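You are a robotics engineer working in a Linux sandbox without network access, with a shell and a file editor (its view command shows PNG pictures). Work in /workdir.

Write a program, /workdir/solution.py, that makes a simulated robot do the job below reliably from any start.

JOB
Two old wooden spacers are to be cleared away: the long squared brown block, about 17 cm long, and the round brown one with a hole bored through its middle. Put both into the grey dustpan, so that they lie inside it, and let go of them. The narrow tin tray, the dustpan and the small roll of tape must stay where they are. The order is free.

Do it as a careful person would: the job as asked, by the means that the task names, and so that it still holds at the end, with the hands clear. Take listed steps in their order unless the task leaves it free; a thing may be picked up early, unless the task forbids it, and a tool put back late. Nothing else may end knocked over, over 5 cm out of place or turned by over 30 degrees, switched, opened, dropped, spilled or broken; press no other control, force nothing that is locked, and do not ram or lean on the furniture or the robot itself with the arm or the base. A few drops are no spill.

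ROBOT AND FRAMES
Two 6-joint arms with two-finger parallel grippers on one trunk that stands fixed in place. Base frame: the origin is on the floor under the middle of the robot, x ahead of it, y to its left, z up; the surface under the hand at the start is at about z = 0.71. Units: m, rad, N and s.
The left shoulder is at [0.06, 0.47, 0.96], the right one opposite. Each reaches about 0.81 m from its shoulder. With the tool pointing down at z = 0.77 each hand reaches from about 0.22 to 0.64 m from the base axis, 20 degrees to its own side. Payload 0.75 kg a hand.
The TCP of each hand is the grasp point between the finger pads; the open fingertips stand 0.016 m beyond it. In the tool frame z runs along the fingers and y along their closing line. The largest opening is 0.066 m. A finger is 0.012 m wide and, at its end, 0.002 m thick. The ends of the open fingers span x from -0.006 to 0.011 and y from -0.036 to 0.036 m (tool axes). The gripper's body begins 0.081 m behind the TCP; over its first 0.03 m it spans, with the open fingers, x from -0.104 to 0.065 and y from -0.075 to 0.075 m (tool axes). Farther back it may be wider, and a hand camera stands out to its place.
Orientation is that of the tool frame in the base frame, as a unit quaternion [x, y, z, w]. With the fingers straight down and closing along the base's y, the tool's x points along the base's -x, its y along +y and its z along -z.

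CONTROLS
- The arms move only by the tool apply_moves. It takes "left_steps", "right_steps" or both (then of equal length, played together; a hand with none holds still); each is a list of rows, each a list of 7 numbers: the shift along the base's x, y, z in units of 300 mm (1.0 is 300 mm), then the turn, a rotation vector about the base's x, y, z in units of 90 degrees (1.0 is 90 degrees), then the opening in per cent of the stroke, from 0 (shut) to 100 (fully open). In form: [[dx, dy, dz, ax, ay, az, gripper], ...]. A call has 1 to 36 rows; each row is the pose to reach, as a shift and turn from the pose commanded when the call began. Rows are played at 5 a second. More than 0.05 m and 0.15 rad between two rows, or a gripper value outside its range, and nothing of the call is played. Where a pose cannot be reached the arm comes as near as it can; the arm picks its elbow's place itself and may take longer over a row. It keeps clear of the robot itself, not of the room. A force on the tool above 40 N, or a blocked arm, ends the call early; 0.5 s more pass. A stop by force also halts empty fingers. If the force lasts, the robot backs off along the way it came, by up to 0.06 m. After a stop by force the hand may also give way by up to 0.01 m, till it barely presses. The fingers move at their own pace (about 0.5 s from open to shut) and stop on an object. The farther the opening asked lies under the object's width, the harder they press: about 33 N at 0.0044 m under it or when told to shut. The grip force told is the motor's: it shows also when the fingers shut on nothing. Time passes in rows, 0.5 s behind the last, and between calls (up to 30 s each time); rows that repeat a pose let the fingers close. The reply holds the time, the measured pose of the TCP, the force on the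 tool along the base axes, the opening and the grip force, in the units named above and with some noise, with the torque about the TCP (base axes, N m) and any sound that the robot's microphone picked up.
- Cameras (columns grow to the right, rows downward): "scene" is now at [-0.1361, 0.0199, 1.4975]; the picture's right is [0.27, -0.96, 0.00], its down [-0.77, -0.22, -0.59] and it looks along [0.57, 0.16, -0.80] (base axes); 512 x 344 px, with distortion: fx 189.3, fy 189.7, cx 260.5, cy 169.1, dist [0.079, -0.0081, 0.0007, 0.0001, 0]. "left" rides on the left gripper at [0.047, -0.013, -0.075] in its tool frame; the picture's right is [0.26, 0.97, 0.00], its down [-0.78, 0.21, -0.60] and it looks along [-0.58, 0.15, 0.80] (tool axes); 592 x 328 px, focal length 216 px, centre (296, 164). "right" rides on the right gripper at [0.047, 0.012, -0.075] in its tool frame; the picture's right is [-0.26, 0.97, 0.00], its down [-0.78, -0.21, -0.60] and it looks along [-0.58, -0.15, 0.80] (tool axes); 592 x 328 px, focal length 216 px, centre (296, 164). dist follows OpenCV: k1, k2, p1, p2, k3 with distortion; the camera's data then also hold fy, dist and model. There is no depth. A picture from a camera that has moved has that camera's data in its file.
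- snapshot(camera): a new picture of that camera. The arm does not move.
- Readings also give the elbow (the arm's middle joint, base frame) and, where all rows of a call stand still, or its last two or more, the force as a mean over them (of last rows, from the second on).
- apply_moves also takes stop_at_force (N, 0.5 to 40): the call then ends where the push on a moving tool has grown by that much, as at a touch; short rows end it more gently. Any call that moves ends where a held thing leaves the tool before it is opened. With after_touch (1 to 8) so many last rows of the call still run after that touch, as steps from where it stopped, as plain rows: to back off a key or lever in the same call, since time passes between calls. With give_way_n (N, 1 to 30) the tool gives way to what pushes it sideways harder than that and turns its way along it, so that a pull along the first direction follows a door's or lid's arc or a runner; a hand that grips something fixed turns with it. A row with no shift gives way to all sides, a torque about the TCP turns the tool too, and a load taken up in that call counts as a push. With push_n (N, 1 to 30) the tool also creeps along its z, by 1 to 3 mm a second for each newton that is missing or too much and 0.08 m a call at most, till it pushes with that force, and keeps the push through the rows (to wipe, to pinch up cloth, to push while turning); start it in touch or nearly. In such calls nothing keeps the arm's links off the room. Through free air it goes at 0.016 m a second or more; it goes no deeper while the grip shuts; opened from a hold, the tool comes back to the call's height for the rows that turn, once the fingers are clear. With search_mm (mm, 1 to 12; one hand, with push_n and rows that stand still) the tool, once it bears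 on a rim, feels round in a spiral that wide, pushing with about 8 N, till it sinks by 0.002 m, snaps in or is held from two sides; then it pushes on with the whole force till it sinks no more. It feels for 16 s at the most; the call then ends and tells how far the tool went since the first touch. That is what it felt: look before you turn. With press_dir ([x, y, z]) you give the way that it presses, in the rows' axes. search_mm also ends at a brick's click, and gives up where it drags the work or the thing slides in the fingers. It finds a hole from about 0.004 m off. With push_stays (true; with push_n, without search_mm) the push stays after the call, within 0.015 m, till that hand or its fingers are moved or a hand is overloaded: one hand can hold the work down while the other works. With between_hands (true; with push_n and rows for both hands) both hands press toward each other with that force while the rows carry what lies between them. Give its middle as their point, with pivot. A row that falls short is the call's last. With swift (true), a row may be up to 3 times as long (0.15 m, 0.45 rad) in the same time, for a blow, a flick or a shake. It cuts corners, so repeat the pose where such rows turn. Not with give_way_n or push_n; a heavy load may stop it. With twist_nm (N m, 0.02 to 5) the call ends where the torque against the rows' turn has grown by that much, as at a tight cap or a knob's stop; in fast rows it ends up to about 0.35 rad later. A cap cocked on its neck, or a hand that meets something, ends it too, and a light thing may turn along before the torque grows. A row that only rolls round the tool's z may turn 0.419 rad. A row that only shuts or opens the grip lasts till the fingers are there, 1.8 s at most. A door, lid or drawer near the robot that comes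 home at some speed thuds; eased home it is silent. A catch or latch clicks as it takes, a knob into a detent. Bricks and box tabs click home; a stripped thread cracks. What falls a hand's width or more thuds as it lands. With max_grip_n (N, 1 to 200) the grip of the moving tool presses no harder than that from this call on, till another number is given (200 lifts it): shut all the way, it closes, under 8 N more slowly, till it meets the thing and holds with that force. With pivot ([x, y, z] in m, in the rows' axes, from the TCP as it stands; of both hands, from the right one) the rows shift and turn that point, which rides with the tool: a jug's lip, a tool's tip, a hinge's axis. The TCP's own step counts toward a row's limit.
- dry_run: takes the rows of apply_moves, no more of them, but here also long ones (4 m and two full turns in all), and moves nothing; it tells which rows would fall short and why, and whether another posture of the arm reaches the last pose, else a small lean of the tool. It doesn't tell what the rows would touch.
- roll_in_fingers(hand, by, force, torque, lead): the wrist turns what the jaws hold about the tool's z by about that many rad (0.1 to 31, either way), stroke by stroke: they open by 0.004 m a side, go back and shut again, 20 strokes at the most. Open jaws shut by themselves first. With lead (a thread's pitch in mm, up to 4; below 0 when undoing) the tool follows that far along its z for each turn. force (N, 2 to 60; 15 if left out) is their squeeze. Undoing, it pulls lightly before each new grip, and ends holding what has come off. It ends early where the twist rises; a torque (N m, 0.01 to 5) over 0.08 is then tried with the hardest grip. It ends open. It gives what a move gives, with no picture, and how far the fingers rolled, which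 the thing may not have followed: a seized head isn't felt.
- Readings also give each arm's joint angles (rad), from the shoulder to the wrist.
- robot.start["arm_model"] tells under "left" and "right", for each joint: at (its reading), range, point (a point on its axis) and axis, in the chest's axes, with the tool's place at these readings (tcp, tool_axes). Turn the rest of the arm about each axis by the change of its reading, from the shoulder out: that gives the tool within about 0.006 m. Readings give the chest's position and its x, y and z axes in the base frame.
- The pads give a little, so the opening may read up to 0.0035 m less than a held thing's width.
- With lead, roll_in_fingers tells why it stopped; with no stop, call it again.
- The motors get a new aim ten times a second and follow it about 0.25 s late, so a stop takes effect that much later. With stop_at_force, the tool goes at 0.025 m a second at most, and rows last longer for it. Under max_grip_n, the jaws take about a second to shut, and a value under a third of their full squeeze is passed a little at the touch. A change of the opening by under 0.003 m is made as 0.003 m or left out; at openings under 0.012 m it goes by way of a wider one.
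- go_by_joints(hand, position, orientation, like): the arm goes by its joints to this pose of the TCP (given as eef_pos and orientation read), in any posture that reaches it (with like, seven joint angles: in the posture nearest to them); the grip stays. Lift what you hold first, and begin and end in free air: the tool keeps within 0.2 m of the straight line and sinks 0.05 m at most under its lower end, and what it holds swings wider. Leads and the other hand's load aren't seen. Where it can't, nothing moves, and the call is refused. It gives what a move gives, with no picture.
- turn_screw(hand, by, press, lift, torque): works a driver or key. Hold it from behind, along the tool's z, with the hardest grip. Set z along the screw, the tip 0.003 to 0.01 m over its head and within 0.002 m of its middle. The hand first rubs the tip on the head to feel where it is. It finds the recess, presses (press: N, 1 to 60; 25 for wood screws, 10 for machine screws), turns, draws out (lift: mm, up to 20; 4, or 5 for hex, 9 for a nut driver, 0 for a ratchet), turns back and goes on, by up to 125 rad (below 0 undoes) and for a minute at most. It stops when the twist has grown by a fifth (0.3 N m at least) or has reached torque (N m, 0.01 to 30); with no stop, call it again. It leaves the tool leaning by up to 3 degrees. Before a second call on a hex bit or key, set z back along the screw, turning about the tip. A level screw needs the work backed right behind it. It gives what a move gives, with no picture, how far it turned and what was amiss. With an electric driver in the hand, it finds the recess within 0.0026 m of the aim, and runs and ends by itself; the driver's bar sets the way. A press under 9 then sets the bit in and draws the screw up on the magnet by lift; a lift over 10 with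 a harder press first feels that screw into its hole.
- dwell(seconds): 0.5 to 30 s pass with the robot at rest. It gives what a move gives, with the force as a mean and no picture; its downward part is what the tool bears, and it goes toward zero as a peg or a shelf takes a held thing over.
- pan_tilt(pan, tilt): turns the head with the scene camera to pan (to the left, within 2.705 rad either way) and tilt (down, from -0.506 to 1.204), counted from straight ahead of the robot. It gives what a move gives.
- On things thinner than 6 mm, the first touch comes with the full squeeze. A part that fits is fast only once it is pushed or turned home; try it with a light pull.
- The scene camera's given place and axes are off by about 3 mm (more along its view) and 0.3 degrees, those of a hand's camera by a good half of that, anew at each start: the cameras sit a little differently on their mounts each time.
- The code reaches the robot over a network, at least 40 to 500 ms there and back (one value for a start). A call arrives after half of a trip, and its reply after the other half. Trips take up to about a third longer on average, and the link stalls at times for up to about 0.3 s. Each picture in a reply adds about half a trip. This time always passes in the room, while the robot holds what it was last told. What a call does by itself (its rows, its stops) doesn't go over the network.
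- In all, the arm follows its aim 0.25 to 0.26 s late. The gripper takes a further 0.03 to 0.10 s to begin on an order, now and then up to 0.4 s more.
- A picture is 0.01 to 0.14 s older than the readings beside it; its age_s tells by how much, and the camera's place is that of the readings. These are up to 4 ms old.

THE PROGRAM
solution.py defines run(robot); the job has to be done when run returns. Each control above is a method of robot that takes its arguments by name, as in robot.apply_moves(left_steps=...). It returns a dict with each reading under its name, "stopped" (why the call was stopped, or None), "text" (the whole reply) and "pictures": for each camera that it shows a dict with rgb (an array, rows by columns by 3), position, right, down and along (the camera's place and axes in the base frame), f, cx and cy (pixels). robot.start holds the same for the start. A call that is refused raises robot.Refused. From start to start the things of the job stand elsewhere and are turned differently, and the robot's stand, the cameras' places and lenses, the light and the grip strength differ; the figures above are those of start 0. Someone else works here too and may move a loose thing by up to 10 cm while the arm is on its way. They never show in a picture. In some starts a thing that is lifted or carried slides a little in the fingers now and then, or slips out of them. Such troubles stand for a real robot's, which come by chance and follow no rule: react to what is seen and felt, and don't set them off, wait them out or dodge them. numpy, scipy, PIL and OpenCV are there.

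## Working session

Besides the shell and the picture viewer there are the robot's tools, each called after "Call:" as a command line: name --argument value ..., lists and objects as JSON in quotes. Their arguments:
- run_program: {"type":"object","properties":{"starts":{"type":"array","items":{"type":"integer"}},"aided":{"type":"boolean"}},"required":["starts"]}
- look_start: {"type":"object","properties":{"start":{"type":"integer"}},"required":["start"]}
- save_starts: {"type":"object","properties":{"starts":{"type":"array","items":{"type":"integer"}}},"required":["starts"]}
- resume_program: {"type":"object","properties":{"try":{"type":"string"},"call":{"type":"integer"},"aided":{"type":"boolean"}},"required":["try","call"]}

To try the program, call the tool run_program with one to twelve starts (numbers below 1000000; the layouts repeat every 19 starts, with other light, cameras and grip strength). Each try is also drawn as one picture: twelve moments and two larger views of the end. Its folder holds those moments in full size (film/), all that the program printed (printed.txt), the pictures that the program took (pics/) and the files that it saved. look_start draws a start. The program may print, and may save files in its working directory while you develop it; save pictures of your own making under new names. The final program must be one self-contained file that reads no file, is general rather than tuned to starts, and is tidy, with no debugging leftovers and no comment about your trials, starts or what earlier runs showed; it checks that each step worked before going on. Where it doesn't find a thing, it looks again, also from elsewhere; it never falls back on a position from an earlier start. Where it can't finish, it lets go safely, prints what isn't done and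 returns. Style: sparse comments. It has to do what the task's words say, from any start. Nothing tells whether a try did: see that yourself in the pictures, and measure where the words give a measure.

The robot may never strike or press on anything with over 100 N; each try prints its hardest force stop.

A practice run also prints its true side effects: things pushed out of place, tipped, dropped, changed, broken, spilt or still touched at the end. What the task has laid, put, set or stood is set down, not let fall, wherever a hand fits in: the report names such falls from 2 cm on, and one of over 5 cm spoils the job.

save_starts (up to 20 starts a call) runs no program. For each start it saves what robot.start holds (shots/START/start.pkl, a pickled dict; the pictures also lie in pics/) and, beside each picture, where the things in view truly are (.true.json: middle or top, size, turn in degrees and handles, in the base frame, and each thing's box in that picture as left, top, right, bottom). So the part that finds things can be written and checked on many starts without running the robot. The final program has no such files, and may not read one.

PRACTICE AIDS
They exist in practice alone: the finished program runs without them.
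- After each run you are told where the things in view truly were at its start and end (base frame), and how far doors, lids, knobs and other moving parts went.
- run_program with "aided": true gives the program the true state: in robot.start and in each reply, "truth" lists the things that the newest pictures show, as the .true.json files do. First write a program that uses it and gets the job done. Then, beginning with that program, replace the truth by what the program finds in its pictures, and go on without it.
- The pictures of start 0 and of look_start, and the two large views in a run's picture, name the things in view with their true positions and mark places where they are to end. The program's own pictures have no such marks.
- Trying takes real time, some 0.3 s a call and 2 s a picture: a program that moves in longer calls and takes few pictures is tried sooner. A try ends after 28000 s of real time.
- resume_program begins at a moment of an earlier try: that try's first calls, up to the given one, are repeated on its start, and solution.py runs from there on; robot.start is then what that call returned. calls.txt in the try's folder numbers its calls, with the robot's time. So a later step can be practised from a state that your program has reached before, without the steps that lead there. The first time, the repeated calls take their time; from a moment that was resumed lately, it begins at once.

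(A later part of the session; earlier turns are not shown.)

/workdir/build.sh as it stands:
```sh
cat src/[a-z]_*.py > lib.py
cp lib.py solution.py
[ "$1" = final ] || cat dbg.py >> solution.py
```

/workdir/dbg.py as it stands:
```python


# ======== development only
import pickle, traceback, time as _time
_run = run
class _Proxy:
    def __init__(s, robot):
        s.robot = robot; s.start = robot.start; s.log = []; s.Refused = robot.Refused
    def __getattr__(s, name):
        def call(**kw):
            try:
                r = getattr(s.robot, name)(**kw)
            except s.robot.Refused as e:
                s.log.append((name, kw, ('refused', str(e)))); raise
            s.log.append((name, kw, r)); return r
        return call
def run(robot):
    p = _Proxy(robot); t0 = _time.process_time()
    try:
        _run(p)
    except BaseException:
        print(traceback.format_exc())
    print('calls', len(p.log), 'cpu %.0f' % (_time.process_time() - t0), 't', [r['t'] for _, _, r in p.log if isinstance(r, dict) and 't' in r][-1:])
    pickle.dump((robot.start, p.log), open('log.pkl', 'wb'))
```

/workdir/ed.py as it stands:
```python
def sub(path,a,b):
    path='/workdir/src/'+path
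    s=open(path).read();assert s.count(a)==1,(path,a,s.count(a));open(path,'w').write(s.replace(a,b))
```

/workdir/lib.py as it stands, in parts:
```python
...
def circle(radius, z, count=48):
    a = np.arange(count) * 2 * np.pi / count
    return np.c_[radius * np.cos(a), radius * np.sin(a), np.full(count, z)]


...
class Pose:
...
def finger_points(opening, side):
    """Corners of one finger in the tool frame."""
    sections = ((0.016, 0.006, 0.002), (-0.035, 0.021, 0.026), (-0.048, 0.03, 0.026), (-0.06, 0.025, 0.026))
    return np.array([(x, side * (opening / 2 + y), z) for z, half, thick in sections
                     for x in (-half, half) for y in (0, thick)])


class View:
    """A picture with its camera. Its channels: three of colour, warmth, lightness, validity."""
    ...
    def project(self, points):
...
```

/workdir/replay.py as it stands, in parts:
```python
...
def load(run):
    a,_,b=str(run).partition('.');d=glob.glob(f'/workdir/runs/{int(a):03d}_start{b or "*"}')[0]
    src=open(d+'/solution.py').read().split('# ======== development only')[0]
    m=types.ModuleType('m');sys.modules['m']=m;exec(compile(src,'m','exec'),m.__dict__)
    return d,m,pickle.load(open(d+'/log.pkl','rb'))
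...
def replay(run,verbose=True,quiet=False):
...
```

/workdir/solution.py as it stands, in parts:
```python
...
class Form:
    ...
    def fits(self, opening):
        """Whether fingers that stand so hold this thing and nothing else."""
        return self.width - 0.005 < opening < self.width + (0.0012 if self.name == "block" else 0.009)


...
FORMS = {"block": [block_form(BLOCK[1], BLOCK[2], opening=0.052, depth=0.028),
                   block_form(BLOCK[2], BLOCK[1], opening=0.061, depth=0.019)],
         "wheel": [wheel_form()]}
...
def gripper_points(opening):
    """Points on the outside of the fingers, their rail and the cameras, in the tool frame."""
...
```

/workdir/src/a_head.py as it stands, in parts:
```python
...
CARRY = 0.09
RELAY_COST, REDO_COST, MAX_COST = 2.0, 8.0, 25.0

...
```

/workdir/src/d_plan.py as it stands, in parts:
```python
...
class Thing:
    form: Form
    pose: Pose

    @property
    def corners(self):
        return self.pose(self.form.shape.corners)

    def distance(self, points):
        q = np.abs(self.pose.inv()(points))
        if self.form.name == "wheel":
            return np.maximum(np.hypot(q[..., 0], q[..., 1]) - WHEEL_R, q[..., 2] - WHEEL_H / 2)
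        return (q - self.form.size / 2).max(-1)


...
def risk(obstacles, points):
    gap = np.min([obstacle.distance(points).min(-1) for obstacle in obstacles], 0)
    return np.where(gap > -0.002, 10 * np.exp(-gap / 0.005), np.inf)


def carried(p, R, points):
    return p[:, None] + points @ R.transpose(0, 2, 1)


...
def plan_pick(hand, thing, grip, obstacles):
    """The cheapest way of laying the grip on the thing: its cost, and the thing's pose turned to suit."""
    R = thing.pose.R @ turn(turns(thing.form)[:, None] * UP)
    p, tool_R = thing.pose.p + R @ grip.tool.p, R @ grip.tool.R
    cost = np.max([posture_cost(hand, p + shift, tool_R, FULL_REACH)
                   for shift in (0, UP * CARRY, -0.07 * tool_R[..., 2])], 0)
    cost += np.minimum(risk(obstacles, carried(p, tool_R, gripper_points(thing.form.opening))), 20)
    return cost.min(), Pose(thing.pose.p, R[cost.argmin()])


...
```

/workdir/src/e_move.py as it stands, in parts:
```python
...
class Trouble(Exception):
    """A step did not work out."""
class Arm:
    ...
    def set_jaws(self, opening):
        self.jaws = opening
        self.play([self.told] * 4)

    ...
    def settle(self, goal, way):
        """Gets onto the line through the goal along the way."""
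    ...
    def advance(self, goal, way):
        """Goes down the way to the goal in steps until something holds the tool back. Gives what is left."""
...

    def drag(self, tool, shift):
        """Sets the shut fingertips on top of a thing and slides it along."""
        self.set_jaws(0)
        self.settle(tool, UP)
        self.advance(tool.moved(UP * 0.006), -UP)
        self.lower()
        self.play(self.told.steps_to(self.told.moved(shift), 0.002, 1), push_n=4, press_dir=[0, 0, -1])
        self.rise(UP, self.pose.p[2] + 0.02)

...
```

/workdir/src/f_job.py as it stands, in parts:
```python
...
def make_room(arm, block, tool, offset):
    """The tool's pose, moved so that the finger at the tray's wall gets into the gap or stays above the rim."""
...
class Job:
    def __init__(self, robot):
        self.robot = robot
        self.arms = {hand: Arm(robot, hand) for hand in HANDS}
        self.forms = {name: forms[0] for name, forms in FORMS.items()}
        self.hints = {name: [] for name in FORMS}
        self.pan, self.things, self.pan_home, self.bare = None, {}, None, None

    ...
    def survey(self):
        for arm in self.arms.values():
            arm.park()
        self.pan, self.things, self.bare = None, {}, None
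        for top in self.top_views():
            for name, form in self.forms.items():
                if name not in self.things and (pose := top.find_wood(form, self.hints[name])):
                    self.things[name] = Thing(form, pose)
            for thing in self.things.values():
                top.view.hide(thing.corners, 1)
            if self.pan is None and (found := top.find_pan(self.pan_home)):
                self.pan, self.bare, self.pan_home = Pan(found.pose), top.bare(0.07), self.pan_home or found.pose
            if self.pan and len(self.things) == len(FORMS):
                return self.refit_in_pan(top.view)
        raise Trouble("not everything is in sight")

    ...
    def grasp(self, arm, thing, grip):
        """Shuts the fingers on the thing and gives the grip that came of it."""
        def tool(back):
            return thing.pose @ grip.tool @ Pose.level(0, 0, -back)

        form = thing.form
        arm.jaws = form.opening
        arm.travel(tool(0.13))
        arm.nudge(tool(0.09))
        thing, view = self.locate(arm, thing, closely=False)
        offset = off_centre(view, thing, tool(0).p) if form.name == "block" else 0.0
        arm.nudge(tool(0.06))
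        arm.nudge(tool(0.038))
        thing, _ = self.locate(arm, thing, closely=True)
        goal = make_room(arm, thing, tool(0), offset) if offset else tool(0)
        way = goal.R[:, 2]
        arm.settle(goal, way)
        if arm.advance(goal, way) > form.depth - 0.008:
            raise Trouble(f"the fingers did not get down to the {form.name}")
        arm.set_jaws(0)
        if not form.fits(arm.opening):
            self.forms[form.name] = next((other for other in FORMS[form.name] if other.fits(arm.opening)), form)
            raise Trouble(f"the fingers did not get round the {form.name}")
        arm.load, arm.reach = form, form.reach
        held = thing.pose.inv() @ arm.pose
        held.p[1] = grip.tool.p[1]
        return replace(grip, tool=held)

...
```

```bash
cd /workdir && python3 replay.py 20.9 -v 2>&1 | sed -n 14,100p | cut -c1-150 | grep -v scene; for s in 1 2 5; do python3 replay.py 20.$s 2>&1 | grep -B9 -A5 "not where"|cut -c1-150; done
```

```text
#9 r park/travel at 258,-518,1022 cmd -250,-206,139 got -242,-204,161 F 13,-1,4 M -2.5 op 52.1 r 0.327 | 203,209,-291 y85 t90 
   PLAN block r c=12.3 tilt -30 off [-0.006  0.   ] lean 12 reach 0.520>0.552 bend 1.4>0.3 roll 0.2>2.6 at [ 0.045 -0.069]
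#12 r grasp/travel at 517,-320,853 cmd 263,200,-168 got 259,197,-169 F -10,-4,3 M 2.3 op 61.0 r 0.562 | -56,11,-122 y85 t90 
#13 r grasp/nudge at 504,-317,822 cmd -16,3,-33 got -13,4,-30 F 3,0,3 M 1.8 op 61.0 r 0.562 | -43,8,-91 y85 t90 
   #14 sight block q 0.58 seen 0.70 -6,11,-2 rot 0,0,-2 rel -48,11,-87
   #14 sight block q 1.00 seen 0.64 -1,16,-3 rot 1,0,-2 rel -43,16,-96
   #14 sight tray q 1.00 seen 0.52 -10,-10,-1 rot 0,0,-1 rel -10,-10,-1
#15 r grasp/nudge at 482,-302,791 cmd -20,14,-32 got -21,15,-31 F 6,0,4 M 2.4 op 61.0 r 0.548 | -21,-7,-60 y85 t90 
#16 r grasp/nudge at 473,-302,770 cmd -7,1,-14 got -9,0,-22 F 12,4,0 M 0.1 op 61.0 r 0.538 | -12,-7,-39 y85 t90 
   #17 sight block q 1.00 seen 0.78 0,-2,0 rot 0,0,-1 rel -12,-2,-44
#18 r drag/set_jaws at 471,-302,768 cmd 0,0,0 got -2,1,-2 F 14,3,-2 M -0.6 op 0.0 r 0.537 | -10,-7,-37 y85 t90 
#19 r settle/nudge at 470,-294,768 cmd -2,9,1 got -2,8,0 F 11,3,-2 M -0.9 op 0.0 r 0.537 | -9,-15,-37 y85 t90 
#20 r advance/nudge at 470,-292,766 cmd -2,1,-6 got 0,3,-2 F 8,1,2 M 1.1 op 0.0 r 0.536 | -9,-17,-34 y85 t90 
#21 r advance/nudge at 469,-292,766 cmd -1,-1,-2 got -1,0,1 F -13,-5,5 M 2.2 op 0.0 r 0.536 | -8,-17,-35 y85 t90 
#22 r advance/nudge at 469,-292,765 cmd 0,-1,-3 got 0,-1,-1 F -18,-6,6 M 2.5 op 0.0 r 0.536 | -8,-17,-34 y85 t90 
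#23 r drag/lower at 469,-292,764 cmd 0,0,0 got 0,0,0 F -17,-6,11 M 5.6 op 0.0 r 0.537 | -8,-17,-33 y87 t90 
#24 r make_room/drag at 469,-302,764 cmd -1,-21,0 got 0,-10,0 F 19,13,10 M 5.9 op 0.0 r 0.532 | -8,-13,-33 y-87 t90 
#25 r rise/nudge at 471,-311,781 cmd 7,2,40 got 2,-8,17 F 17,5,-8 M -4.4 op 0.0 r 0.531 | -10,-6,-50 y65 t90 
#26 r let_go/set_jaws at 470,-312,782 cmd 0,0,0 got 0,-1,1 F 21,6,-9 M -4.5 op 61.0 r 0.531 | -9,-5,-51 y65 t90 
#27 r rise/nudge at 497,-312,831 cmd 23,-2,34 got 27,-1,49 F -25,-6,2 M 2.5 op 61.0 r 0.557 | -36,-5,-100 y65 t90 
#28 r rise/nudge at 498,-313,856 cmd 3,1,45 got 1,-1,25 F -2,0,-9 M -5.0 op 61.0 r 0.563 | -37,-4,-125 y65 t90 
the block left no room for a finger and was drawn off the tray's wall
#29 r park/travel at 259,-519,1023 cmd -248,-207,144 got -239,-206,168 F 12,-2,3 M -2.5 op 61.0 r 0.330 | 202,202,-292 y65 t90 
   PLAN block r c=12.2 tilt -30 off [-0.006  0.   ] lean 12 reach 0.518>0.551 bend 1.4>0.3 roll 0.2>2.6 at [ 0.045 -0.069]
#32 r grasp/travel at 514,-324,852 cmd 261,196,-169 got 255,195,-171 F -12,-4,2 M 2.1 op 61.0 r 0.560 | -53,8,-121 y65 t90 
#33 r grasp/nudge at 502,-323,822 cmd -14,1,-32 got -12,2,-30 F -16,-4,3 M 2.1 op 61.0 r 0.561 | -41,6,-91 y65 t90 
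   #34 sight block q 0.71 seen 0.62 -12,14,20 rot 0,1,-2 rel -52,13,-64
   #34 sight block q 1.00 seen 0.66 -1,14,-4 rot 1,0,-2 rel -41,14,-96
   #34 sight block q 0.90 seen 0.59 -2,18,-3 rot 0,0,-5 rel -42,17,-72
   #34 sight tray q 0.97 seen 0.49 -10,-2,-1 rot 0,0,-1 rel -10,-2,-1
#35 r grasp/nudge at 483,-311,787 cmd -15,13,-21 got -19,12,-34 F 20,6,-6 M -3.1 op 61.0 r 0.546 | -22,-6,-56 y65 t90 
#36 r grasp/nudge at 472,-312,767 cmd -10,1,-16 got -12,-1,-20 F 23,6,-8 M -3.9 op 61.0 r 0.534 | -11,-5,-36 y65 t90 
   #37 sight block q 1.00 seen 0.78 0,-2,0 rot 0,0,-1 rel -12,0,-42
#38 r advance/nudge at 466,-312,761 cmd -6,-1,-9 got -6,0,-7 F 22,6,-6 M -2.8 op 60.6 r 0.527 | -5,-5,-30 y90 t90 
#39 r advance/nudge at 464,-313,758 cmd -9,-1,-17 got -2,-1,-2 F 22,3,6 M 3.7 op 60.4 r 0.521 | -3,-4,-27 y89 t90 
#40 r advance/nudge at 464,-313,758 cmd -5,1,-11 got 0,0,0 F -8,-7,14 M 6.8 op 60.2 r 0.521 | -3,-4,-27 y89 t90 
#41 r let_go/set_jaws at 464,-313,758 cmd 0,0,0 got 0,0,0 F -6,-7,14 M 7.1 op 60.2 r 0.521 | -3,-4,-27 y89 t90 
#42 r rise/nudge at 483,-310,800 cmd 30,-1,58 got 19,3,42 F -18,-5,1 M 0.6 op 61.0 r 0.544 | -22,-6,-69 y64 t90 
#43 r rise/nudge at 492,-315,807 cmd 10,-4,14 got 8,-5,7 F -12,-2,-4 M -1.6 op 61.0 r 0.548 | -30,-1,-76 y64 t90 
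#44 r rise/nudge at 492,-317,855 cmd 1,0,57 got 1,-2,48 F -1,0,-9 M -4.7 op 61.0 r 0.553 | -31,1,-124 y64 t90 
the fingers did not get down to the block
#45 r park/travel at 260,-517,1023 cmd -242,-203,145 got -232,-200,168 F 11,-2,2 M -2.5 op 61.0 r 0.330 | 201,201,-292 y64 t90 
   PLAN block r c=12.3 tilt -30 off [-0.006  0.   ] lean 12 reach 0.519>0.552 bend 1.4>0.3 roll 0.2>2.6 at [ 0.045 -0.069]
#48 r grasp/travel at 514,-325,853 cmd 260,195,-169 got 254,192,-170 F -18,-6,2 M 2.3 op 61.0 r 0.561 | -53,9,-122 y64 t90 
#49 r grasp/nudge at 503,-321,822 cmd -14,3,-33 got -12,4,-31 F -6,-2,4 M 2.5 op 61.0 r 0.561 | -42,5,-91 y64 t90 
   #50 sight block q 0.73 seen 0.62 -12,14,21 rot 0,1,-2 rel -54,13,-64
   #50 sight block q 1.00 seen 0.68 -1,14,-4 rot 1,0,-2 rel -42,14,-96
   #50 sight block q 0.94 seen 0.59 -2,17,-6 rot 0,-1,-5 rel -43,16,-76
   #50 sight tray q 0.99 seen 0.47 -10,-2,-1 rot 0,0,-1 rel -10,-2,-1
#51 r grasp/nudge at 481,-310,785 cmd -16,13,-21 got -22,11,-36 F 23,6,-6 M -3.2 op 61.0 r 0.545 | -20,-6,-54 y64 t90 
#52 r grasp/nudge at 471,-310,768 cmd -8,1,-14 got -10,1,-17 F 23,6,-9 M -4.1 op 61.0 r 0.534 | -10,-6,-37 y64 t90 
   #53 sight block q 1.00 seen 0.78 0,-2,0 rot 0,0,-1 rel -11,-1,-43
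#54 r advance/nudge at 466,-311,761 cmd -6,-2,-10 got -5,-1,-7 F 21,6,-8 M -3.7 op 60.8 r 0.527 | -5,-5,-30 y82 t90 
#55 r advance/nudge at 465,-312,759 cmd -10,-2,-20 got -1,-1,-2 F 20,3,10 M 5.5 op 60.4 r 0.522 | -4,-4,-28 y89 t90 
#56 r let_go/set_jaws at 465,-312,759 cmd 0,0,0 got 0,0,0 F 18,2,8 M 4.7 op 60.4 r 0.522 | -4,-4,-28 y89 t90 
#57 r rise/nudge at 486,-312,802 cmd 29,-1,56 got 21,0,44 F -15,-5,-2 M -0.8 op 61.0 r 0.545 | -25,-4,-71 y64 t90 
#58 r rise/nudge at 493,-314,810 cmd 6,-2,6 got 7,-3,8 F -17,-4,-2 M -0.5 op 61.0 r 0.549 | -32,-2,-79 y64 t90 
#59 r rise/nudge at 494,-314,855 cmd 2,0,57 got 2,0,45 F -2,0,-9 M -4.9 op 61.0 r 0.556 | -33,-2,-124 y64 t90 
the fingers did not get down to the block
#60 r park/travel at 259,-519,1021 cmd -244,-206,145 got -235,-205,166 F 12,-2,4 M -2.4 op 61.0 r 0.327 | 202,203,-290 y64 t90 
   PLAN block r c=12.3 tilt -30 off [-0.006  0.   ] lean 12 reach 0.519>0.552 bend 1.4>0.3 roll 0.2>2.6 at [ 0.045 -0.069]
#63 r grasp/travel at 514,-326,853 cmd 261,197,-166 got 255,193,-168 F -23,-6,1 M 2.3 op 61.0 r 0.560 | -53,10,-122 y64 t90 
#64 r grasp/nudge at 503,-320,820 cmd -14,4,-33 got -11,5,-33 F -14,-4,3 M 2.1 op 61.0 r 0.561 | -42,5,-89 y64 t90 
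   #65 sight block q 0.62 seen 0.61 -13,14,22 rot 0,1,-2 rel -54,12,-62
   #65 sight block q 1.00 seen 0.69 -1,15,-4 rot 1,0,-2 rel -42,13,-95
   #65 sight block q 0.93 seen 0.61 -2,17,-7 rot 0,-1,-5 rel -43,15,-75
   #65 sight tray q 1.00 seen 0.47 -10,-2,-1 rot 0,0,-1 rel -10,-2,-1
#66 r grasp/nudge at 482,-310,786 cmd -15,12,-18 got -21,10,-34 F 23,7,-6 M -3.5 op 61.0 r 0.545 | -21,-6,-55 y64 t90 
#67 r grasp/nudge at 473,-310,770 cmd -10,1,-15 got -9,0,-16 F 24,6,-8 M -4.0 op 61.0 r 0.536 | -12,-6,-39 y64 t90 
   #68 sight block q 1.00 seen 0.78 0,-2,0 rot 0,0,-1 rel -13,-1,-45
#69 r advance/nudge at 465,-310,762 cmd -7,-2,-11 got -8,0,-8 F 22,6,-8 M -3.6 op 60.8 r 0.527 | -4,-6,-31 y88 t90 
#70 r advance/nudge at 464,-312,758 cmd -10,-3,-23 got -2,-2,-4 F 19,3,10 M 5.7 op 60.4 r 0.522 | -3,-4,-27 y89 t90 
#71 r let_go/set_jaws at 463,-312,758 cmd 0,0,0 got 0,0,0 F 16,2,9 M 5.2 op 60.4 r 0.522 | -2,-4,-27 y89 t90 
#72 r rise/nudge at 485,-311,802 cmd 30,-1,56 got 22,1,44 F -15,-3,-1 M -0.3 op 61.0 r 0.544 | -24,-5,-71 y64 t90 
#73 r rise/nudge at 492,-314,811 cmd 6,-3,6 got 7,-3,10 F -10,-2,2 M 1.3 op 61.0 r 0.549 | -31,-2,-80 y64 t90 
   #26 sight block q 1.00 seen 0.55 -1,0,1 rot 0,0,0 rel -11,-1,17
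   #28 scene pan 513,-129 -173 q0.95 s0.71
   #28 aim 1,-4,0
   #43 scene block 476,-202,730 6 q0.84 w0.050
   #43 scene wheel 327,101,742 0 q0.99 w0.043
   #43 scene pan 513,-128 -173 q0.92 s0.74
   PLAN wheel r c=2.5 tilt 24 off [0.005 0.04 ] lean 0 reach 0.545>0.475 bend 0.7>0.7 roll -0.6>-1.4 at [ 0.044 -0.036]
   #46 sight wheel q 1.00 seen 0.77 7,0,-8 rot -2,0,0 rel 47,33,-110
   #49 sight wheel q 0.06 seen 0.61 2,-9,-1 rot 0,1,0 rel 42,3,-56
the wheel is not where it was seen
   #55 scene block 476,-202,730 6 q0.86 w0.050
   #55 scene wheel 390,76,742 -1 q1.00 w0.043
   #55 scene pan 513,-129 -173 q0.89 s0.72
   PLAN wheel r c=2.9 tilt 24 off [0.005 0.04 ] lean 0 reach 0.552>0.474 bend 0.8>0.7 roll -0.7>-1.4 at [ 0.044 -0.036]
   #58 sight wheel q 1.00 seen 0.77 7,-1,-7 rot -2,0,0 rel 50,31,-110
   #16 sight block q 1.00 seen 0.44 0,0,0 rot 0,0,0 rel -11,1,30
   #18 scene pan 524,-54 150 q0.99 s0.60
   #18 aim 6,4,0
   #32 scene block 450,-94,737 151 q0.93 w0.035
   #32 scene wheel 306,242,742 0 q0.99 w0.043
   #32 scene pan 523,-54 150 q0.98 s0.79
   PLAN wheel l c=3.2 tilt 18 off [ 0.004 -0.04 ] lean 8 reach 0.373>0.537 bend 0.7>0.7 roll -2.0>1.0 at [ 0.058 -0.03 ]
   #35 sight wheel q 1.00 seen 0.72 1,-19,-5 rot -3,-3,0 rel -8,31,-116
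   #38 sight wheel q 0.08 seen 0.72 5,4,-1 rot 0,0,0 rel -13,41,-56
the wheel is not where it was seen
   #44 scene block 450,-94,737 151 q0.93 w0.035
   #44 scene wheel 325,167,742 0 q0.99 w0.043
   #44 scene pan 523,-54 150 q0.95 s0.76
   PLAN wheel l c=3.1 tilt 18 off [ 0.004 -0.04 ] lean 8 reach 0.413>0.537 bend 0.7>0.7 roll -1.6>1.0 at [ 0.058 -0.03 ]
   #47 sight wheel q 0.97 seen 0.74 -3,-20,-3 rot -3,-2,0 rel 14,26,-111
   #25 sight block q 1.00 seen 0.45 -1,0,1 rot 0,0,0 rel 12,-2,15
   #27 scene pan 370,33 11 q0.97 s0.67
   #27 aim -2,-3,0
   #42 scene block 443,-17,729 11 q0.89 w0.050
   #42 scene wheel 290,353,742 -1 q1.00 w0.043
   #42 scene pan 367,32 10 q0.98 s0.69
   PLAN wheel l c=1.2 tilt 0 off [0.   0.04] lean 0 reach 0.297>0.523 bend 0.5>1.0 roll 1.3>0.3 at [0.037 0.042]
   #45 sight wheel q 0.96 seen 0.61 3,11,-1 rot 1,0,0 rel -41,22,-112
   #48 sight wheel q 0.09 seen 0.58 15,-6,1 rot 0,0,0 rel -26,2,-55
the wheel is not where it was seen
   #54 scene block 444,-17,729 12 q0.86 w0.050
   #54 scene wheel 356,310,742 0 q1.00 w0.043
   #54 scene pan 367,33 10 q0.98 s0.67
   PLAN wheel l c=0.8 tilt 0 off [0.   0.04] lean 0 reach 0.374>0.522 bend 0.7>1.0 roll 1.3>0.3 at [0.037 0.042]
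   #57 sight wheel q 0.96 seen 0.62 4,10,-1 rot 1,1,0 rel -40,19,-114
```

```bash
cd /workdir && cat > v1.py <<'EOF'
import sys,numpy as np,cv2,replay
from lib import *
d,m,(start,log)=replay.load(sys.argv[1]);ims=[]
for i in map(int,sys.argv[2:]):
    n,k,r=log[i-1];print(i,n,list(r.get('pictures',{})))
    j=i-1
    while 'right_eef_pos' not in log[j][2]: j-=1
    q=log[j][2]
    for h,p in r.get('pictures',{}).items():
        if h=='scene': continue
        v=View(p);im=cv2.resize(p['rgb'][...,::-1],None,fx=2,fy=2,interpolation=cv2.INTER_CUBIC)
        im=(255*(im/255.)**0.6).astype('u1')
        T=Pose(np.array(q[h+'_eef_pos']),Rotation.from_quat(q[h+'_orientation']).as_matrix())
        for s in(-1,1):
            for u in v.project(T(finger_points(q[h+'_opening'],s)[:4])): cv2.circle(im,tuple((2*u+.5).round().astype(int).tolist()),2,(0,255,0),-1)
        ims.append(im)
cv2.imwrite('pics/a.png',np.vstack(ims))
EOF
python3 v1.py 20.9 37 40
```

```text
37 snapshot ['right']
40 apply_moves []
```

View /workdir/pics/a.png

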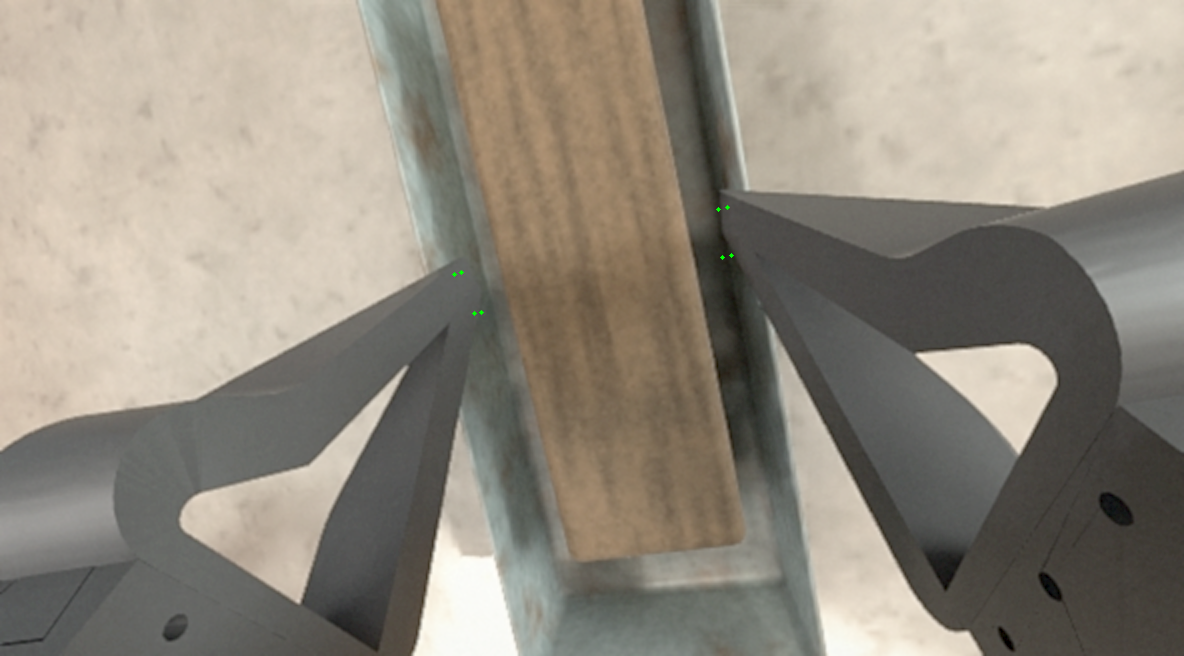

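```bash
cd /workdir && python3 - <<'EOF'
from ed import sub
sub('f_job.py','''        goal = make_room(arm, thing, tool(0), offset) if offset else tool(0)
        way = goal.R[:, 2]
        arm.settle(goal, way)
        if arm.advance(goal, way) > form.depth - 0.008:
            raise Trouble(f"the fingers did not get down to the {form.name}")
        arm.set_jaws(0)
        if not form.fits(arm.opening):
            self.forms[form.name] = next((other for other in FORMS[form.name] if other.fits(arm.opening)), form)
            raise Trouble(f"the fingers did not get round the {form.name}")
        arm.load, arm.reach = form, form.reach
''','''        if not arm.take(form, make_room(arm, thing, tool(0), offset) if offset else tool(0)):
            self.forms[form.name] = next((other for other in FORMS[form.name] if other.fits(arm.opening)), form)
            self.misses[form.name].append(planned)
            raise Trouble(f"the fingers did not get round the {form.name}")
''')
sub('f_job.py','''        form = thing.form
        arm.jaws = form.opening
''','''        form, planned = thing.form, tool(0).p
        arm.jaws = form.opening
''')
sub('f_job.py','''        self.hints = {name: [] for name in FORMS}
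''','''        self.hints, self.misses = ({name: [] for name in FORMS} for _ in range(2))
''')
sub('f_job.py','''self.things[name] = Thing(form, pose)
''','''self.things[name] = Thing(form, pose, self.misses[name])
''')
sub('e_move.py','''    def drag(self, tool, shift):
''','''    def take(self, form, goal):
        """Goes in to the goal, with narrower jaws if they wedge, and shuts them. False if they do not hold the thing."""
        way = goal.R[:, 2]
        self.settle(goal, way)
        if self.advance(goal, way) > 0.004:
            self.set_jaws(form.width + 0.005)
            if self.advance(goal, way) > form.depth - 0.008:
                self.set_jaws(form.opening)
                return False
        self.set_jaws(0)
        if form.fits(self.opening):
            self.load, self.reach = form, form.reach
        return self.load is not None

    def drag(self, tool, shift):
''')
sub('d_plan.py','''    form: Form
    pose: Pose

    @property
    def corners''','''    """misses are the places where the fingers have failed to take it."""
    form: Form
    pose: Pose
    misses: list = field(default_factory=list)

    @property
    def corners''')
sub('d_plan.py','''    cost += np.minimum(risk(obstacles, carried(p, tool_R, gripper_points(thing.form.opening))), 20)
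''','''    gripper = np.r_[gripper_points(thing.form.opening), gripper_points(thing.form.width)]
    cost += np.minimum(risk(obstacles, carried(p, tool_R, gripper)), 20)
    cost += sum(MISS_COST * (np.linalg.norm(p - miss, axis=1) < 0.012) for miss in thing.misses)
''')
sub('a_head.py','RELAY_COST, REDO_COST, MAX_COST = 2.0, 8.0, 25.0','RELAY_COST, MISS_COST, REDO_COST, MAX_COST = 2.0, 4.0, 8.0, 25.0')
EOF
sh build.sh; cp solution.py /tmp/s.py; python3 t4.py 2>&1 | tail -45 | cut -c1-150
```

```text
0 block r c=3.6 tilt -20 off [0.001 0.   ] lean 0 reach 0.490>0.529 bend 1.2>0.7 roll 0.3>-2.5 at [0.045 0.074] 2.2s
0 wheel l c=4.6 tilt 0 off [0.   0.04] lean 0 reach 0.366>0.497 bend 0.6>1.0 roll 1.3>-1.0 at RELAY [0.31 0.  ] 2.9s
0 wheel r c=2.5 tilt 18 off [0.004 0.04 ] lean 4 reach 0.464>0.541 bend 0.7>0.8 roll -1.2>-0.8 at [ 0.058 -0.024] 4.2s
1 block r c=2.7 tilt 0 off [-0.01  0.  ] lean 0 reach 0.384>0.486 bend 0.7>0.9 roll 0.1>0.5 at [0.045 0.074] 1.8s
1 wheel r c=2.5 tilt 24 off [0.005 0.04 ] lean 0 reach 0.549>0.468 bend 0.7>0.7 roll -0.5>-1.4 at [ 0.051 -0.03 ] 2.4s
2 block r c=2.7 tilt 0 off [-0.01  0.  ] lean 0 reach 0.395>0.529 bend 0.7>1.0 roll 0.3>1.3 at [0.045 0.074] 1.7s
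2 wheel l c=3.1 tilt 18 off [ 0.004 -0.04 ] lean 8 reach 0.367>0.537 bend 0.7>0.7 roll -1.9>0.9 at [ 0.058 -0.03 ] 2.1s
3 block r c=3.4 tilt 0 off [0. 0.] lean 4 reach 0.398>0.523 bend 0.7>1.0 roll 0.2>-0.7 at [0.045 0.074] 1.6s
3 wheel l c=6.6 tilt 24 off [0.005 0.04 ] lean 8 reach 0.380>0.561 bend 0.7>0.7 roll 2.1>-0.7 at [ 0.065 -0.024] 2.1s
4 block r c=2.7 tilt 0 off [-0.01  0.  ] lean 0 reach 0.436>0.502 bend 0.8>1.0 roll 0.5>-0.9 at [ 0.045 -0.074] 1.6s
4 wheel l c=3.6 tilt 24 off [0.005 0.04 ] lean 4 reach 0.349>0.539 bend 0.7>0.6 roll 2.2>-0.5 at [0.044 0.024] 2.1s
5 block r c=4.8 tilt -20 off [-0.009  0.   ] lean 4 reach 0.488>0.516 bend 1.2>0.7 roll 0.3>-2.2 at [ 0.045 -0.074] 1.2s
5 wheel l c=0.7 tilt 0 off [0.   0.04] lean 0 reach 0.300>0.523 bend 0.5>1.0 roll 1.4>-0.3 at [0.051 0.03 ] 1.4s
6 block r c=9.5 tilt 10 off [-0.021  0.   ] lean 12 reach 0.432>0.578 bend 0.6>0.9 roll 0.6>1.1 at [0.045 0.08 ] 1.1s
6 wheel l c=0.4 tilt 0 off [ 0.   -0.04] lean 4 reach 0.499>0.522 bend 1.0>1.0 roll 1.1>1.3 at [ 0.051 -0.03 ] 1.3s
7 block r c=7.5 tilt -30 off [-0.008  0.   ] lean 8 reach 0.494>0.531 bend 1.4>0.5 roll 0.2>-2.0 at [ 0.045 -0.074] 2.3s
7 wheel l c=4.7 tilt 24 off [0.005 0.04 ] lean 8 reach 0.359>0.545 bend 0.7>0.5 roll 2.2>-0.4 at [0.044 0.036] 3.0s
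8 block r c=6.7 tilt -20 off [0.001 0.   ] lean 8 reach 0.418>0.529 bend 1.0>0.5 roll 0.2>2.7 at [0.045 0.074] 1.3s
8 wheel l c=3.0 tilt 24 off [0.005 0.04 ] lean 4 reach 0.401>0.534 bend 0.7>0.6 roll 1.9>-0.7 at [ 0.051 -0.024] 1.7s
9 block r c=12.0 tilt -30 off [0.002 0.   ] lean 12 reach 0.516>0.552 bend 1.4>0.4 roll 0.2>2.6 at [ 0.045 -0.074] 1.6s
9 wheel l c=1.5 tilt 12 off [0.003 0.04 ] lean 4 reach 0.377>0.533 bend 0.7>0.9 roll 1.9>-0.9 at [0.051 0.036] 1.9s
10 block r c=4.0 tilt -10 off [-0.009  0.   ] lean 4 reach 0.364>0.522 bend 0.8>0.8 roll 0.3>2.3 at [0.045 0.074] 1.3s
10 wheel l c=2.2 tilt 18 off [0.004 0.04 ] lean 4 reach 0.356>0.534 bend 0.7>0.7 roll 2.0>-0.7 at [ 0.058 -0.03 ] 1.7s
11 block r c=3.4 tilt 0 off [0. 0.] lean 4 reach 0.390>0.524 bend 0.7>1.0 roll -0.0>-0.7 at [0.045 0.074] 2.1s
11 wheel l c=4.6 tilt 0 off [ 0.   -0.04] lean 0 reach 0.431>0.513 bend 0.8>1.0 roll 1.1>0.6 at RELAY [0.32 0.  ] 2.8s
11 wheel r c=2.6 tilt 18 off [ 0.004 -0.04 ] lean 4 reach 0.522>0.539 bend 0.8>0.7 roll -1.0>-0.0 at [ 0.051 -0.024] 4.1s
12 block r c=3.0 tilt 0 off [-0.01  0.  ] lean 0 reach 0.329>0.430 bend 0.5>0.8 roll 0.3>1.1 at [0.045 0.074] 1.0s
12 wheel l c=0.4 tilt 0 off [ 0.   -0.04] lean 4 reach 0.478>0.522 bend 0.9>1.0 roll -1.1>1.3 at [ 0.051 -0.03 ] 1.2s
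13 block r c=2.7 tilt 0 off [-0.01  0.  ] lean 0 reach 0.380>0.534 bend 0.6>1.1 roll -0.0>-0.3 at [ 0.045 -0.074] 1.7s
13 wheel l c=2.4 tilt 0 off [0.   0.04] lean 0 reach 0.456>0.497 bend 0.8>1.0 roll -0.3>-1.0 at RELAY [0.31 0.  ] 2.3s
13 wheel r c=0.4 tilt 0 off [ 0.   -0.04] lean 4 reach 0.506>0.523 bend 1.0>1.0 roll 0.7>1.3 at [0.051 0.03 ] 2.8s
14 block r c=3.2 tilt 10 off [-0.011  0.   ] lean 0 reach 0.446>0.548 bend 0.6>1.0 roll 0.6>-0.8 at [ 0.045 -0.074] 1.9s
14 wheel l c=12.5 tilt 24 off [0.005 0.04 ] lean 16 reach 0.477>0.571 bend 0.7>0.5 roll 1.4>-0.3 at [0.044 0.018] 4.3s
15 block r c=7.1 tilt -30 off [-0.018  0.   ] lean 8 reach 0.477>0.533 bend 1.3>0.6 roll 0.1>1.9 at [0.045 0.074] 2.3s
15 wheel l c=10.5 tilt 0 off [0.   0.04] lean 0 reach 0.384>0.497 bend 0.7>1.0 roll 1.2>-1.0 at RELAY [0.31 0.  ] 5.0s
15 wheel r c=8.5 tilt 24 off [ 0.005 -0.04 ] lean 12 reach 0.503>0.561 bend 0.7>0.5 roll -1.1>-0.0 at [ 0.037 -0.018] 9.5s
16 block r c=13.1 tilt 30 off [-0.002  0.   ] lean 8 reach 0.382>0.551 bend 0.3>0.4 roll 1.6>0.1 at [0.045 0.074] 1.2s
16 wheel l c=2.9 tilt 18 off [0.004 0.04 ] lean 4 reach 0.399>0.545 bend 0.7>0.8 roll 1.8>-0.7 at [ 0.051 -0.024] 1.7s
17 block r c=3.2 tilt 0 off [0.01 0.  ] lean 4 reach 0.370>0.528 bend 0.6>1.0 roll 0.4>-1.3 at [0.045 0.074] 1.2s
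17 wheel l c=1.4 tilt 12 off [0.003 0.04 ] lean 4 reach 0.434>0.534 bend 0.7>0.9 roll 1.2>-0.9 at [ 0.058 -0.03 ] 1.5s
18 block r c=2.7 tilt 0 off [0.01 0.  ] lean 0 reach 0.461>0.518 bend 0.8>1.0 roll 0.2>0.9 at [ 0.045 -0.074] 1.6s
18 wheel l c=5.7 tilt 24 off [0.005 0.04 ] lean 8 reach 0.378>0.553 bend 0.7>0.6 roll 2.0>-0.3 at [0.037 0.03 ] 2.0s
```

```bash
cd /workdir && python3 - <<'EOF'
from ed import sub
sub('e_move.py','''                self.set_jaws(form.opening)
                return False
''','''                return False
''')
EOF
sh build.sh; python3 -c "import solution"
```

```text
(no output)
```

Call:
run_program --starts '[112,113,114,115,116,117,118,119,120,121,122,123]' --aided true

```text
start 112: the program ran to its end; ended at 183 s after 87 calls; force stops 0; side effects: none; picture: runs/021_start112/film.png
truly, at the start (base frame, m): wood offcut middle [0.388, -0.32, 0.739], turned -90.0 degrees; dustpan middle [0.484, -0.037, 0.742], turned 129.0 degrees; bored wood wheel middle [0.438, 0.28, 0.74], turned 123.0 degrees; tin spares tray middle [0.388, -0.32, 0.73], turned 0.0 degrees; insulating tape roll middle [0.588, -0.4, 0.718], turned -90.0 degrees
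truly, at the end (base frame, m): wood offcut middle [0.398, -0.042, 0.74], turned 40.0 degrees; dustpan middle [0.484, -0.037, 0.742], turned 129.0 degrees; bored wood wheel middle [0.479, 0.024, 0.744], turned -150.0 degrees; tin spares tray middle [0.388, -0.32, 0.73], turned 0.0 degrees
the wheel has slipped out
Both lie in the dustpan.
calls 87 cpu 11 t [182.8]

start 113: the program ran to its end; ended at 126 s after 69 calls; force stops 0; side effects: none; picture: runs/021_start113/film.png
truly, at the start (base frame, m): wood offcut middle [0.5, -0.368, 0.739], turned -90.0 degrees; dustpan middle [0.435, -0.064, 0.742], turned -16.0 degrees; bored wood wheel middle [0.352, 0.265, 0.74], turned -5.0 degrees; tin spares tray middle [0.5, -0.368, 0.73], turned 0.0 degrees; insulating tape roll middle [0.7, -0.448, 0.718], turned -90.0 degrees
truly, at the end (base frame, m): wood offcut middle [0.466, -0.135, 0.74], turned -103.0 degrees; dustpan middle [0.435, -0.064, 0.742], turned -16.0 degrees; bored wood wheel middle [0.475, -0.041, 0.744], turned 68.0 degrees; tin spares tray middle [0.5, -0.368, 0.73], turned 0.0 degrees
Both lie in the dustpan.
calls 69 cpu 8 t [126.0]

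start 114: the program ran to its end; ended at 216 s after 120 calls; force stops 0; side effects: none; picture: runs/021_start114/film.png
truly, at the start (base frame, m): wood offcut middle [0.45, -0.302, 0.739], turned -90.0 degrees; dustpan middle [0.585, -0.063, 0.742], turned -170.0 degrees; bored wood wheel middle [0.295, 0.241, 0.74], turned 74.0 degrees; tin spares tray middle [0.45, -0.302, 0.73], turned 0.0 degrees; insulating tape roll middle [0.65, -0.382, 0.718], turned -90.0 degrees
truly, at the end (base frame, m): wood offcut middle [0.551, -0.142, 0.74], turned -80.0 degrees; dustpan middle [0.585, -0.063, 0.742], turned -170.0 degrees; bored wood wheel middle [0.523, -0.043, 0.744], turned -170.0 degrees; tin spares tray middle [0.45, -0.302, 0.73], turned 0.0 degrees
the wheel has slipped out
Both lie in the dustpan.
calls 120 cpu 14 t [216.1]

start 115: the program ran to its end; ended at 147 s after 68 calls; force stops 1, the hardest at 40 N; side effects: none; picture: runs/021_start115/film.png
truly, at the start (base frame, m): wood offcut middle [0.45, -0.418, 0.739], turned -90.0 degrees; dustpan middle [0.515, -0.127, 0.742], turned -174.0 degrees; bored wood wheel middle [0.331, 0.104, 0.74], turned 78.0 degrees; tin spares tray middle [0.45, -0.418, 0.73], turned 0.0 degrees
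truly, at the end (base frame, m): wood offcut middle [0.471, -0.205, 0.74], turned -82.0 degrees; dustpan middle [0.515, -0.127, 0.742], turned -174.0 degrees; bored wood wheel middle [0.461, -0.099, 0.744], turned 89.0 degrees; tin spares tray middle [0.45, -0.418, 0.73], turned 0.0 degrees
Both lie in the dustpan.
calls 68 cpu 9 t [146.6]

start 116: the program ran to its end; ended at 132 s after 67 calls; force stops 0; side effects: none; picture: runs/021_start116/film.png
truly, at the start (base frame, m): wood offcut middle [0.45, -0.362, 0.739], turned -90.0 degrees; dustpan middle [0.519, -0.059, 0.742], turned 151.0 degrees; bored wood wheel middle [0.304, 0.239, 0.74], turned -157.0 degrees; tin spares tray middle [0.45, -0.362, 0.73], turned 0.0 degrees
truly, at the end (base frame, m): wood offcut middle [0.444, -0.094, 0.74], turned 65.0 degrees; dustpan middle [0.519, -0.059, 0.742], turned 151.0 degrees; bored wood wheel middle [0.487, 0.003, 0.744], turned 42.0 degrees; tin spares tray middle [0.45, -0.362, 0.73], turned 0.0 degrees
Both lie in the dustpan.
calls 67 cpu 9 t [131.3]

start 117: the program ran to its end; ended at 123 s after 66 calls; force stops 0; side effects: none; picture: runs/021_start117/film.png
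truly, at the start (base frame, m): wood offcut middle [0.45, -0.392, 0.739], turned -90.0 degrees; dustpan middle [0.479, -0.103, 0.742], turned 90.0 degrees; bored wood wheel middle [0.365, 0.296, 0.74], turned 15.0 degrees; tin spares tray middle [0.45, -0.392, 0.73], turned 0.0 degrees
truly, at the end (base frame, m): wood offcut middle [0.408, -0.05, 0.74], turned -179.0 degrees; dustpan middle [0.478, -0.101, 0.742], turned 90.0 degrees; bored wood wheel middle [0.503, -0.036, 0.744], turned 141.0 degrees; tin spares tray middle [0.45, -0.392, 0.73], turned 0.0 degrees
Both lie in the dustpan.
calls 66 cpu 8 t [123.0]

start 118: the program ran to its end; ended at 153 s after 80 calls; force stops 0; side effects: none; picture: runs/021_start118/film.png
truly, at the start (base frame, m): wood offcut middle [0.45, -0.257, 0.739], turned -90.0 degrees; dustpan middle [0.418, 0.004, 0.742], turned -73.0 degrees; bored wood wheel middle [0.359, 0.373, 0.74], turned 133.0 degrees; tin spares tray middle [0.45, -0.257, 0.73], turned 0.0 degrees
truly, at the end (base frame, m): wood offcut middle [0.354, -0.059, 0.74], turned 15.0 degrees; dustpan middle [0.418, 0.006, 0.742], turned -74.0 degrees; bored wood wheel middle [0.446, -0.026, 0.744], turned -163.0 degrees; tin spares tray middle [0.45, -0.257, 0.73], turned 0.0 degrees
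the wheel is not where it was seen
Both lie in the dustpan.
calls 80 cpu 13 t [152.9]

start 119: the program ran to its end; ended at 133 s after 68 calls; force stops 0; side effects: none; picture: runs/021_start119/film.png
truly, at the start (base frame, m): wood offcut middle [0.45, -0.281, 0.739], turned -90.0 degrees; dustpan middle [0.375, 0.035, 0.742], turned 11.0 degrees; bored wood wheel middle [0.295, 0.357, 0.74], turned -124.0 degrees; tin spares tray middle [0.45, -0.281, 0.73], turned 0.0 degrees
truly, at the end (base frame, m): wood offcut middle [0.437, -0.024, 0.74], turned 109.0 degrees; dustpan middle [0.375, 0.034, 0.742], turned 11.0 degrees; bored wood wheel middle [0.413, 0.074, 0.744], turned -66.0 degrees; tin spares tray middle [0.45, -0.281, 0.73], turned 0.0 degrees
Both lie in the dustpan.
calls 68 cpu 8 t [132.9]

start 120: the program ran to its end; ended at 177 s after 85 calls; force stops 0; side effects: none; picture: runs/021_start120/film.png
truly, at the start (base frame, m): wood offcut middle [0.5, -0.273, 0.739], turned -90.0 degrees; dustpan middle [0.561, 0.08, 0.742], turned 174.0 degrees; bored wood wheel middle [0.581, 0.349, 0.74], turned -137.0 degrees; tin spares tray middle [0.5, -0.273, 0.73], turned 0.0 degrees
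truly, at the end (base frame, m): wood offcut middle [0.504, 0.012, 0.74], turned -92.0 degrees; dustpan middle [0.561, 0.08, 0.742], turned 174.0 degrees; bored wood wheel middle [0.513, 0.116, 0.744], turned -153.0 degrees
the wheel is not where it was seen
Both lie in the dustpan.
calls 85 cpu 10 t [176.6]

start 121: the program ran to its end; ended at 193 s after 82 calls; force stops 1, the hardest at 40 N; side effects: none; picture: runs/021_start121/film.png
truly, at the start (base frame, m): wood offcut middle [0.45, -0.366, 0.739], turned -90.0 degrees; dustpan middle [0.506, -0.008, 0.742], turned 4.0 degrees; bored wood wheel middle [0.334, 0.313, 0.74], turned 35.0 degrees; tin spares tray middle [0.45, -0.366, 0.73], turned 0.0 degrees
truly, at the end (base frame, m): wood offcut middle [0.563, -0.072, 0.74], turned 102.0 degrees; dustpan middle [0.506, -0.008, 0.742], turned 4.0 degrees; bored wood wheel middle [0.549, 0.02, 0.744], turned -174.0 degrees; tin spares tray middle [0.45, -0.366, 0.73], turned 0.0 degrees
the wheel is not where it was seen
Both lie in the dustpan.
calls 82 cpu 11 t [191.9]

start 122: the program ran to its end; ended at 171 s after 88 calls; force stops 0; side effects: none; picture: runs/021_start122/film.png
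truly, at the start (base frame, m): wood offcut middle [0.396, -0.37, 0.739], turned -90.0 degrees; dustpan middle [0.466, -0.022, 0.742], turned 71.0 degrees; bored wood wheel middle [0.408, 0.312, 0.74], turned 177.0 degrees; tin spares tray middle [0.396, -0.37, 0.73], turned 0.0 degrees
truly, at the end (base frame, m): wood offcut middle [0.413, 0.051, 0.74], turned 160.0 degrees; dustpan middle [0.466, -0.022, 0.742], turned 71.0 degrees; bored wood wheel middle [0.502, 0.024, 0.744], turned -60.0 degrees; tin spares tray middle [0.396, -0.37, 0.73], turned 0.0 degrees
the wheel has slipped out
Both lie in the dustpan.
calls 88 cpu 12 t [170.6]

start 123: the program ran to its end; ended at 399 s after 200 calls; force stops 0; side effects: none; picture: runs/021_start123/film.png
truly, at the start (base frame, m): wood offcut middle [0.45, -0.319, 0.739], turned -90.0 degrees; dustpan middle [0.492, -0.011, 0.742], turned 52.0 degrees; bored wood wheel middle [0.34, 0.28, 0.74], turned -179.0 degrees; tin spares tray middle [0.45, -0.319, 0.73], turned 0.0 degrees
truly, at the end (base frame, m): wood offcut middle [0.582, -0.013, 0.733], turned -128.0 degrees; dustpan middle [0.492, -0.009, 0.742], turned 52.0 degrees; bored wood wheel middle [0.499, 0.054, 0.744], turned -50.0 degrees; tin spares tray middle [0.455, -0.349, 0.73], turned 2.0 degrees
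the block has slipped out
the fingers did not get round the block
the fingers did not get round the block
the block lies on its other side
the block has slipped out
the wheel has slipped out
the wheel is not where it was seen
Both lie in the dustpan.
calls 200 cpu 39 t [398.4]
```

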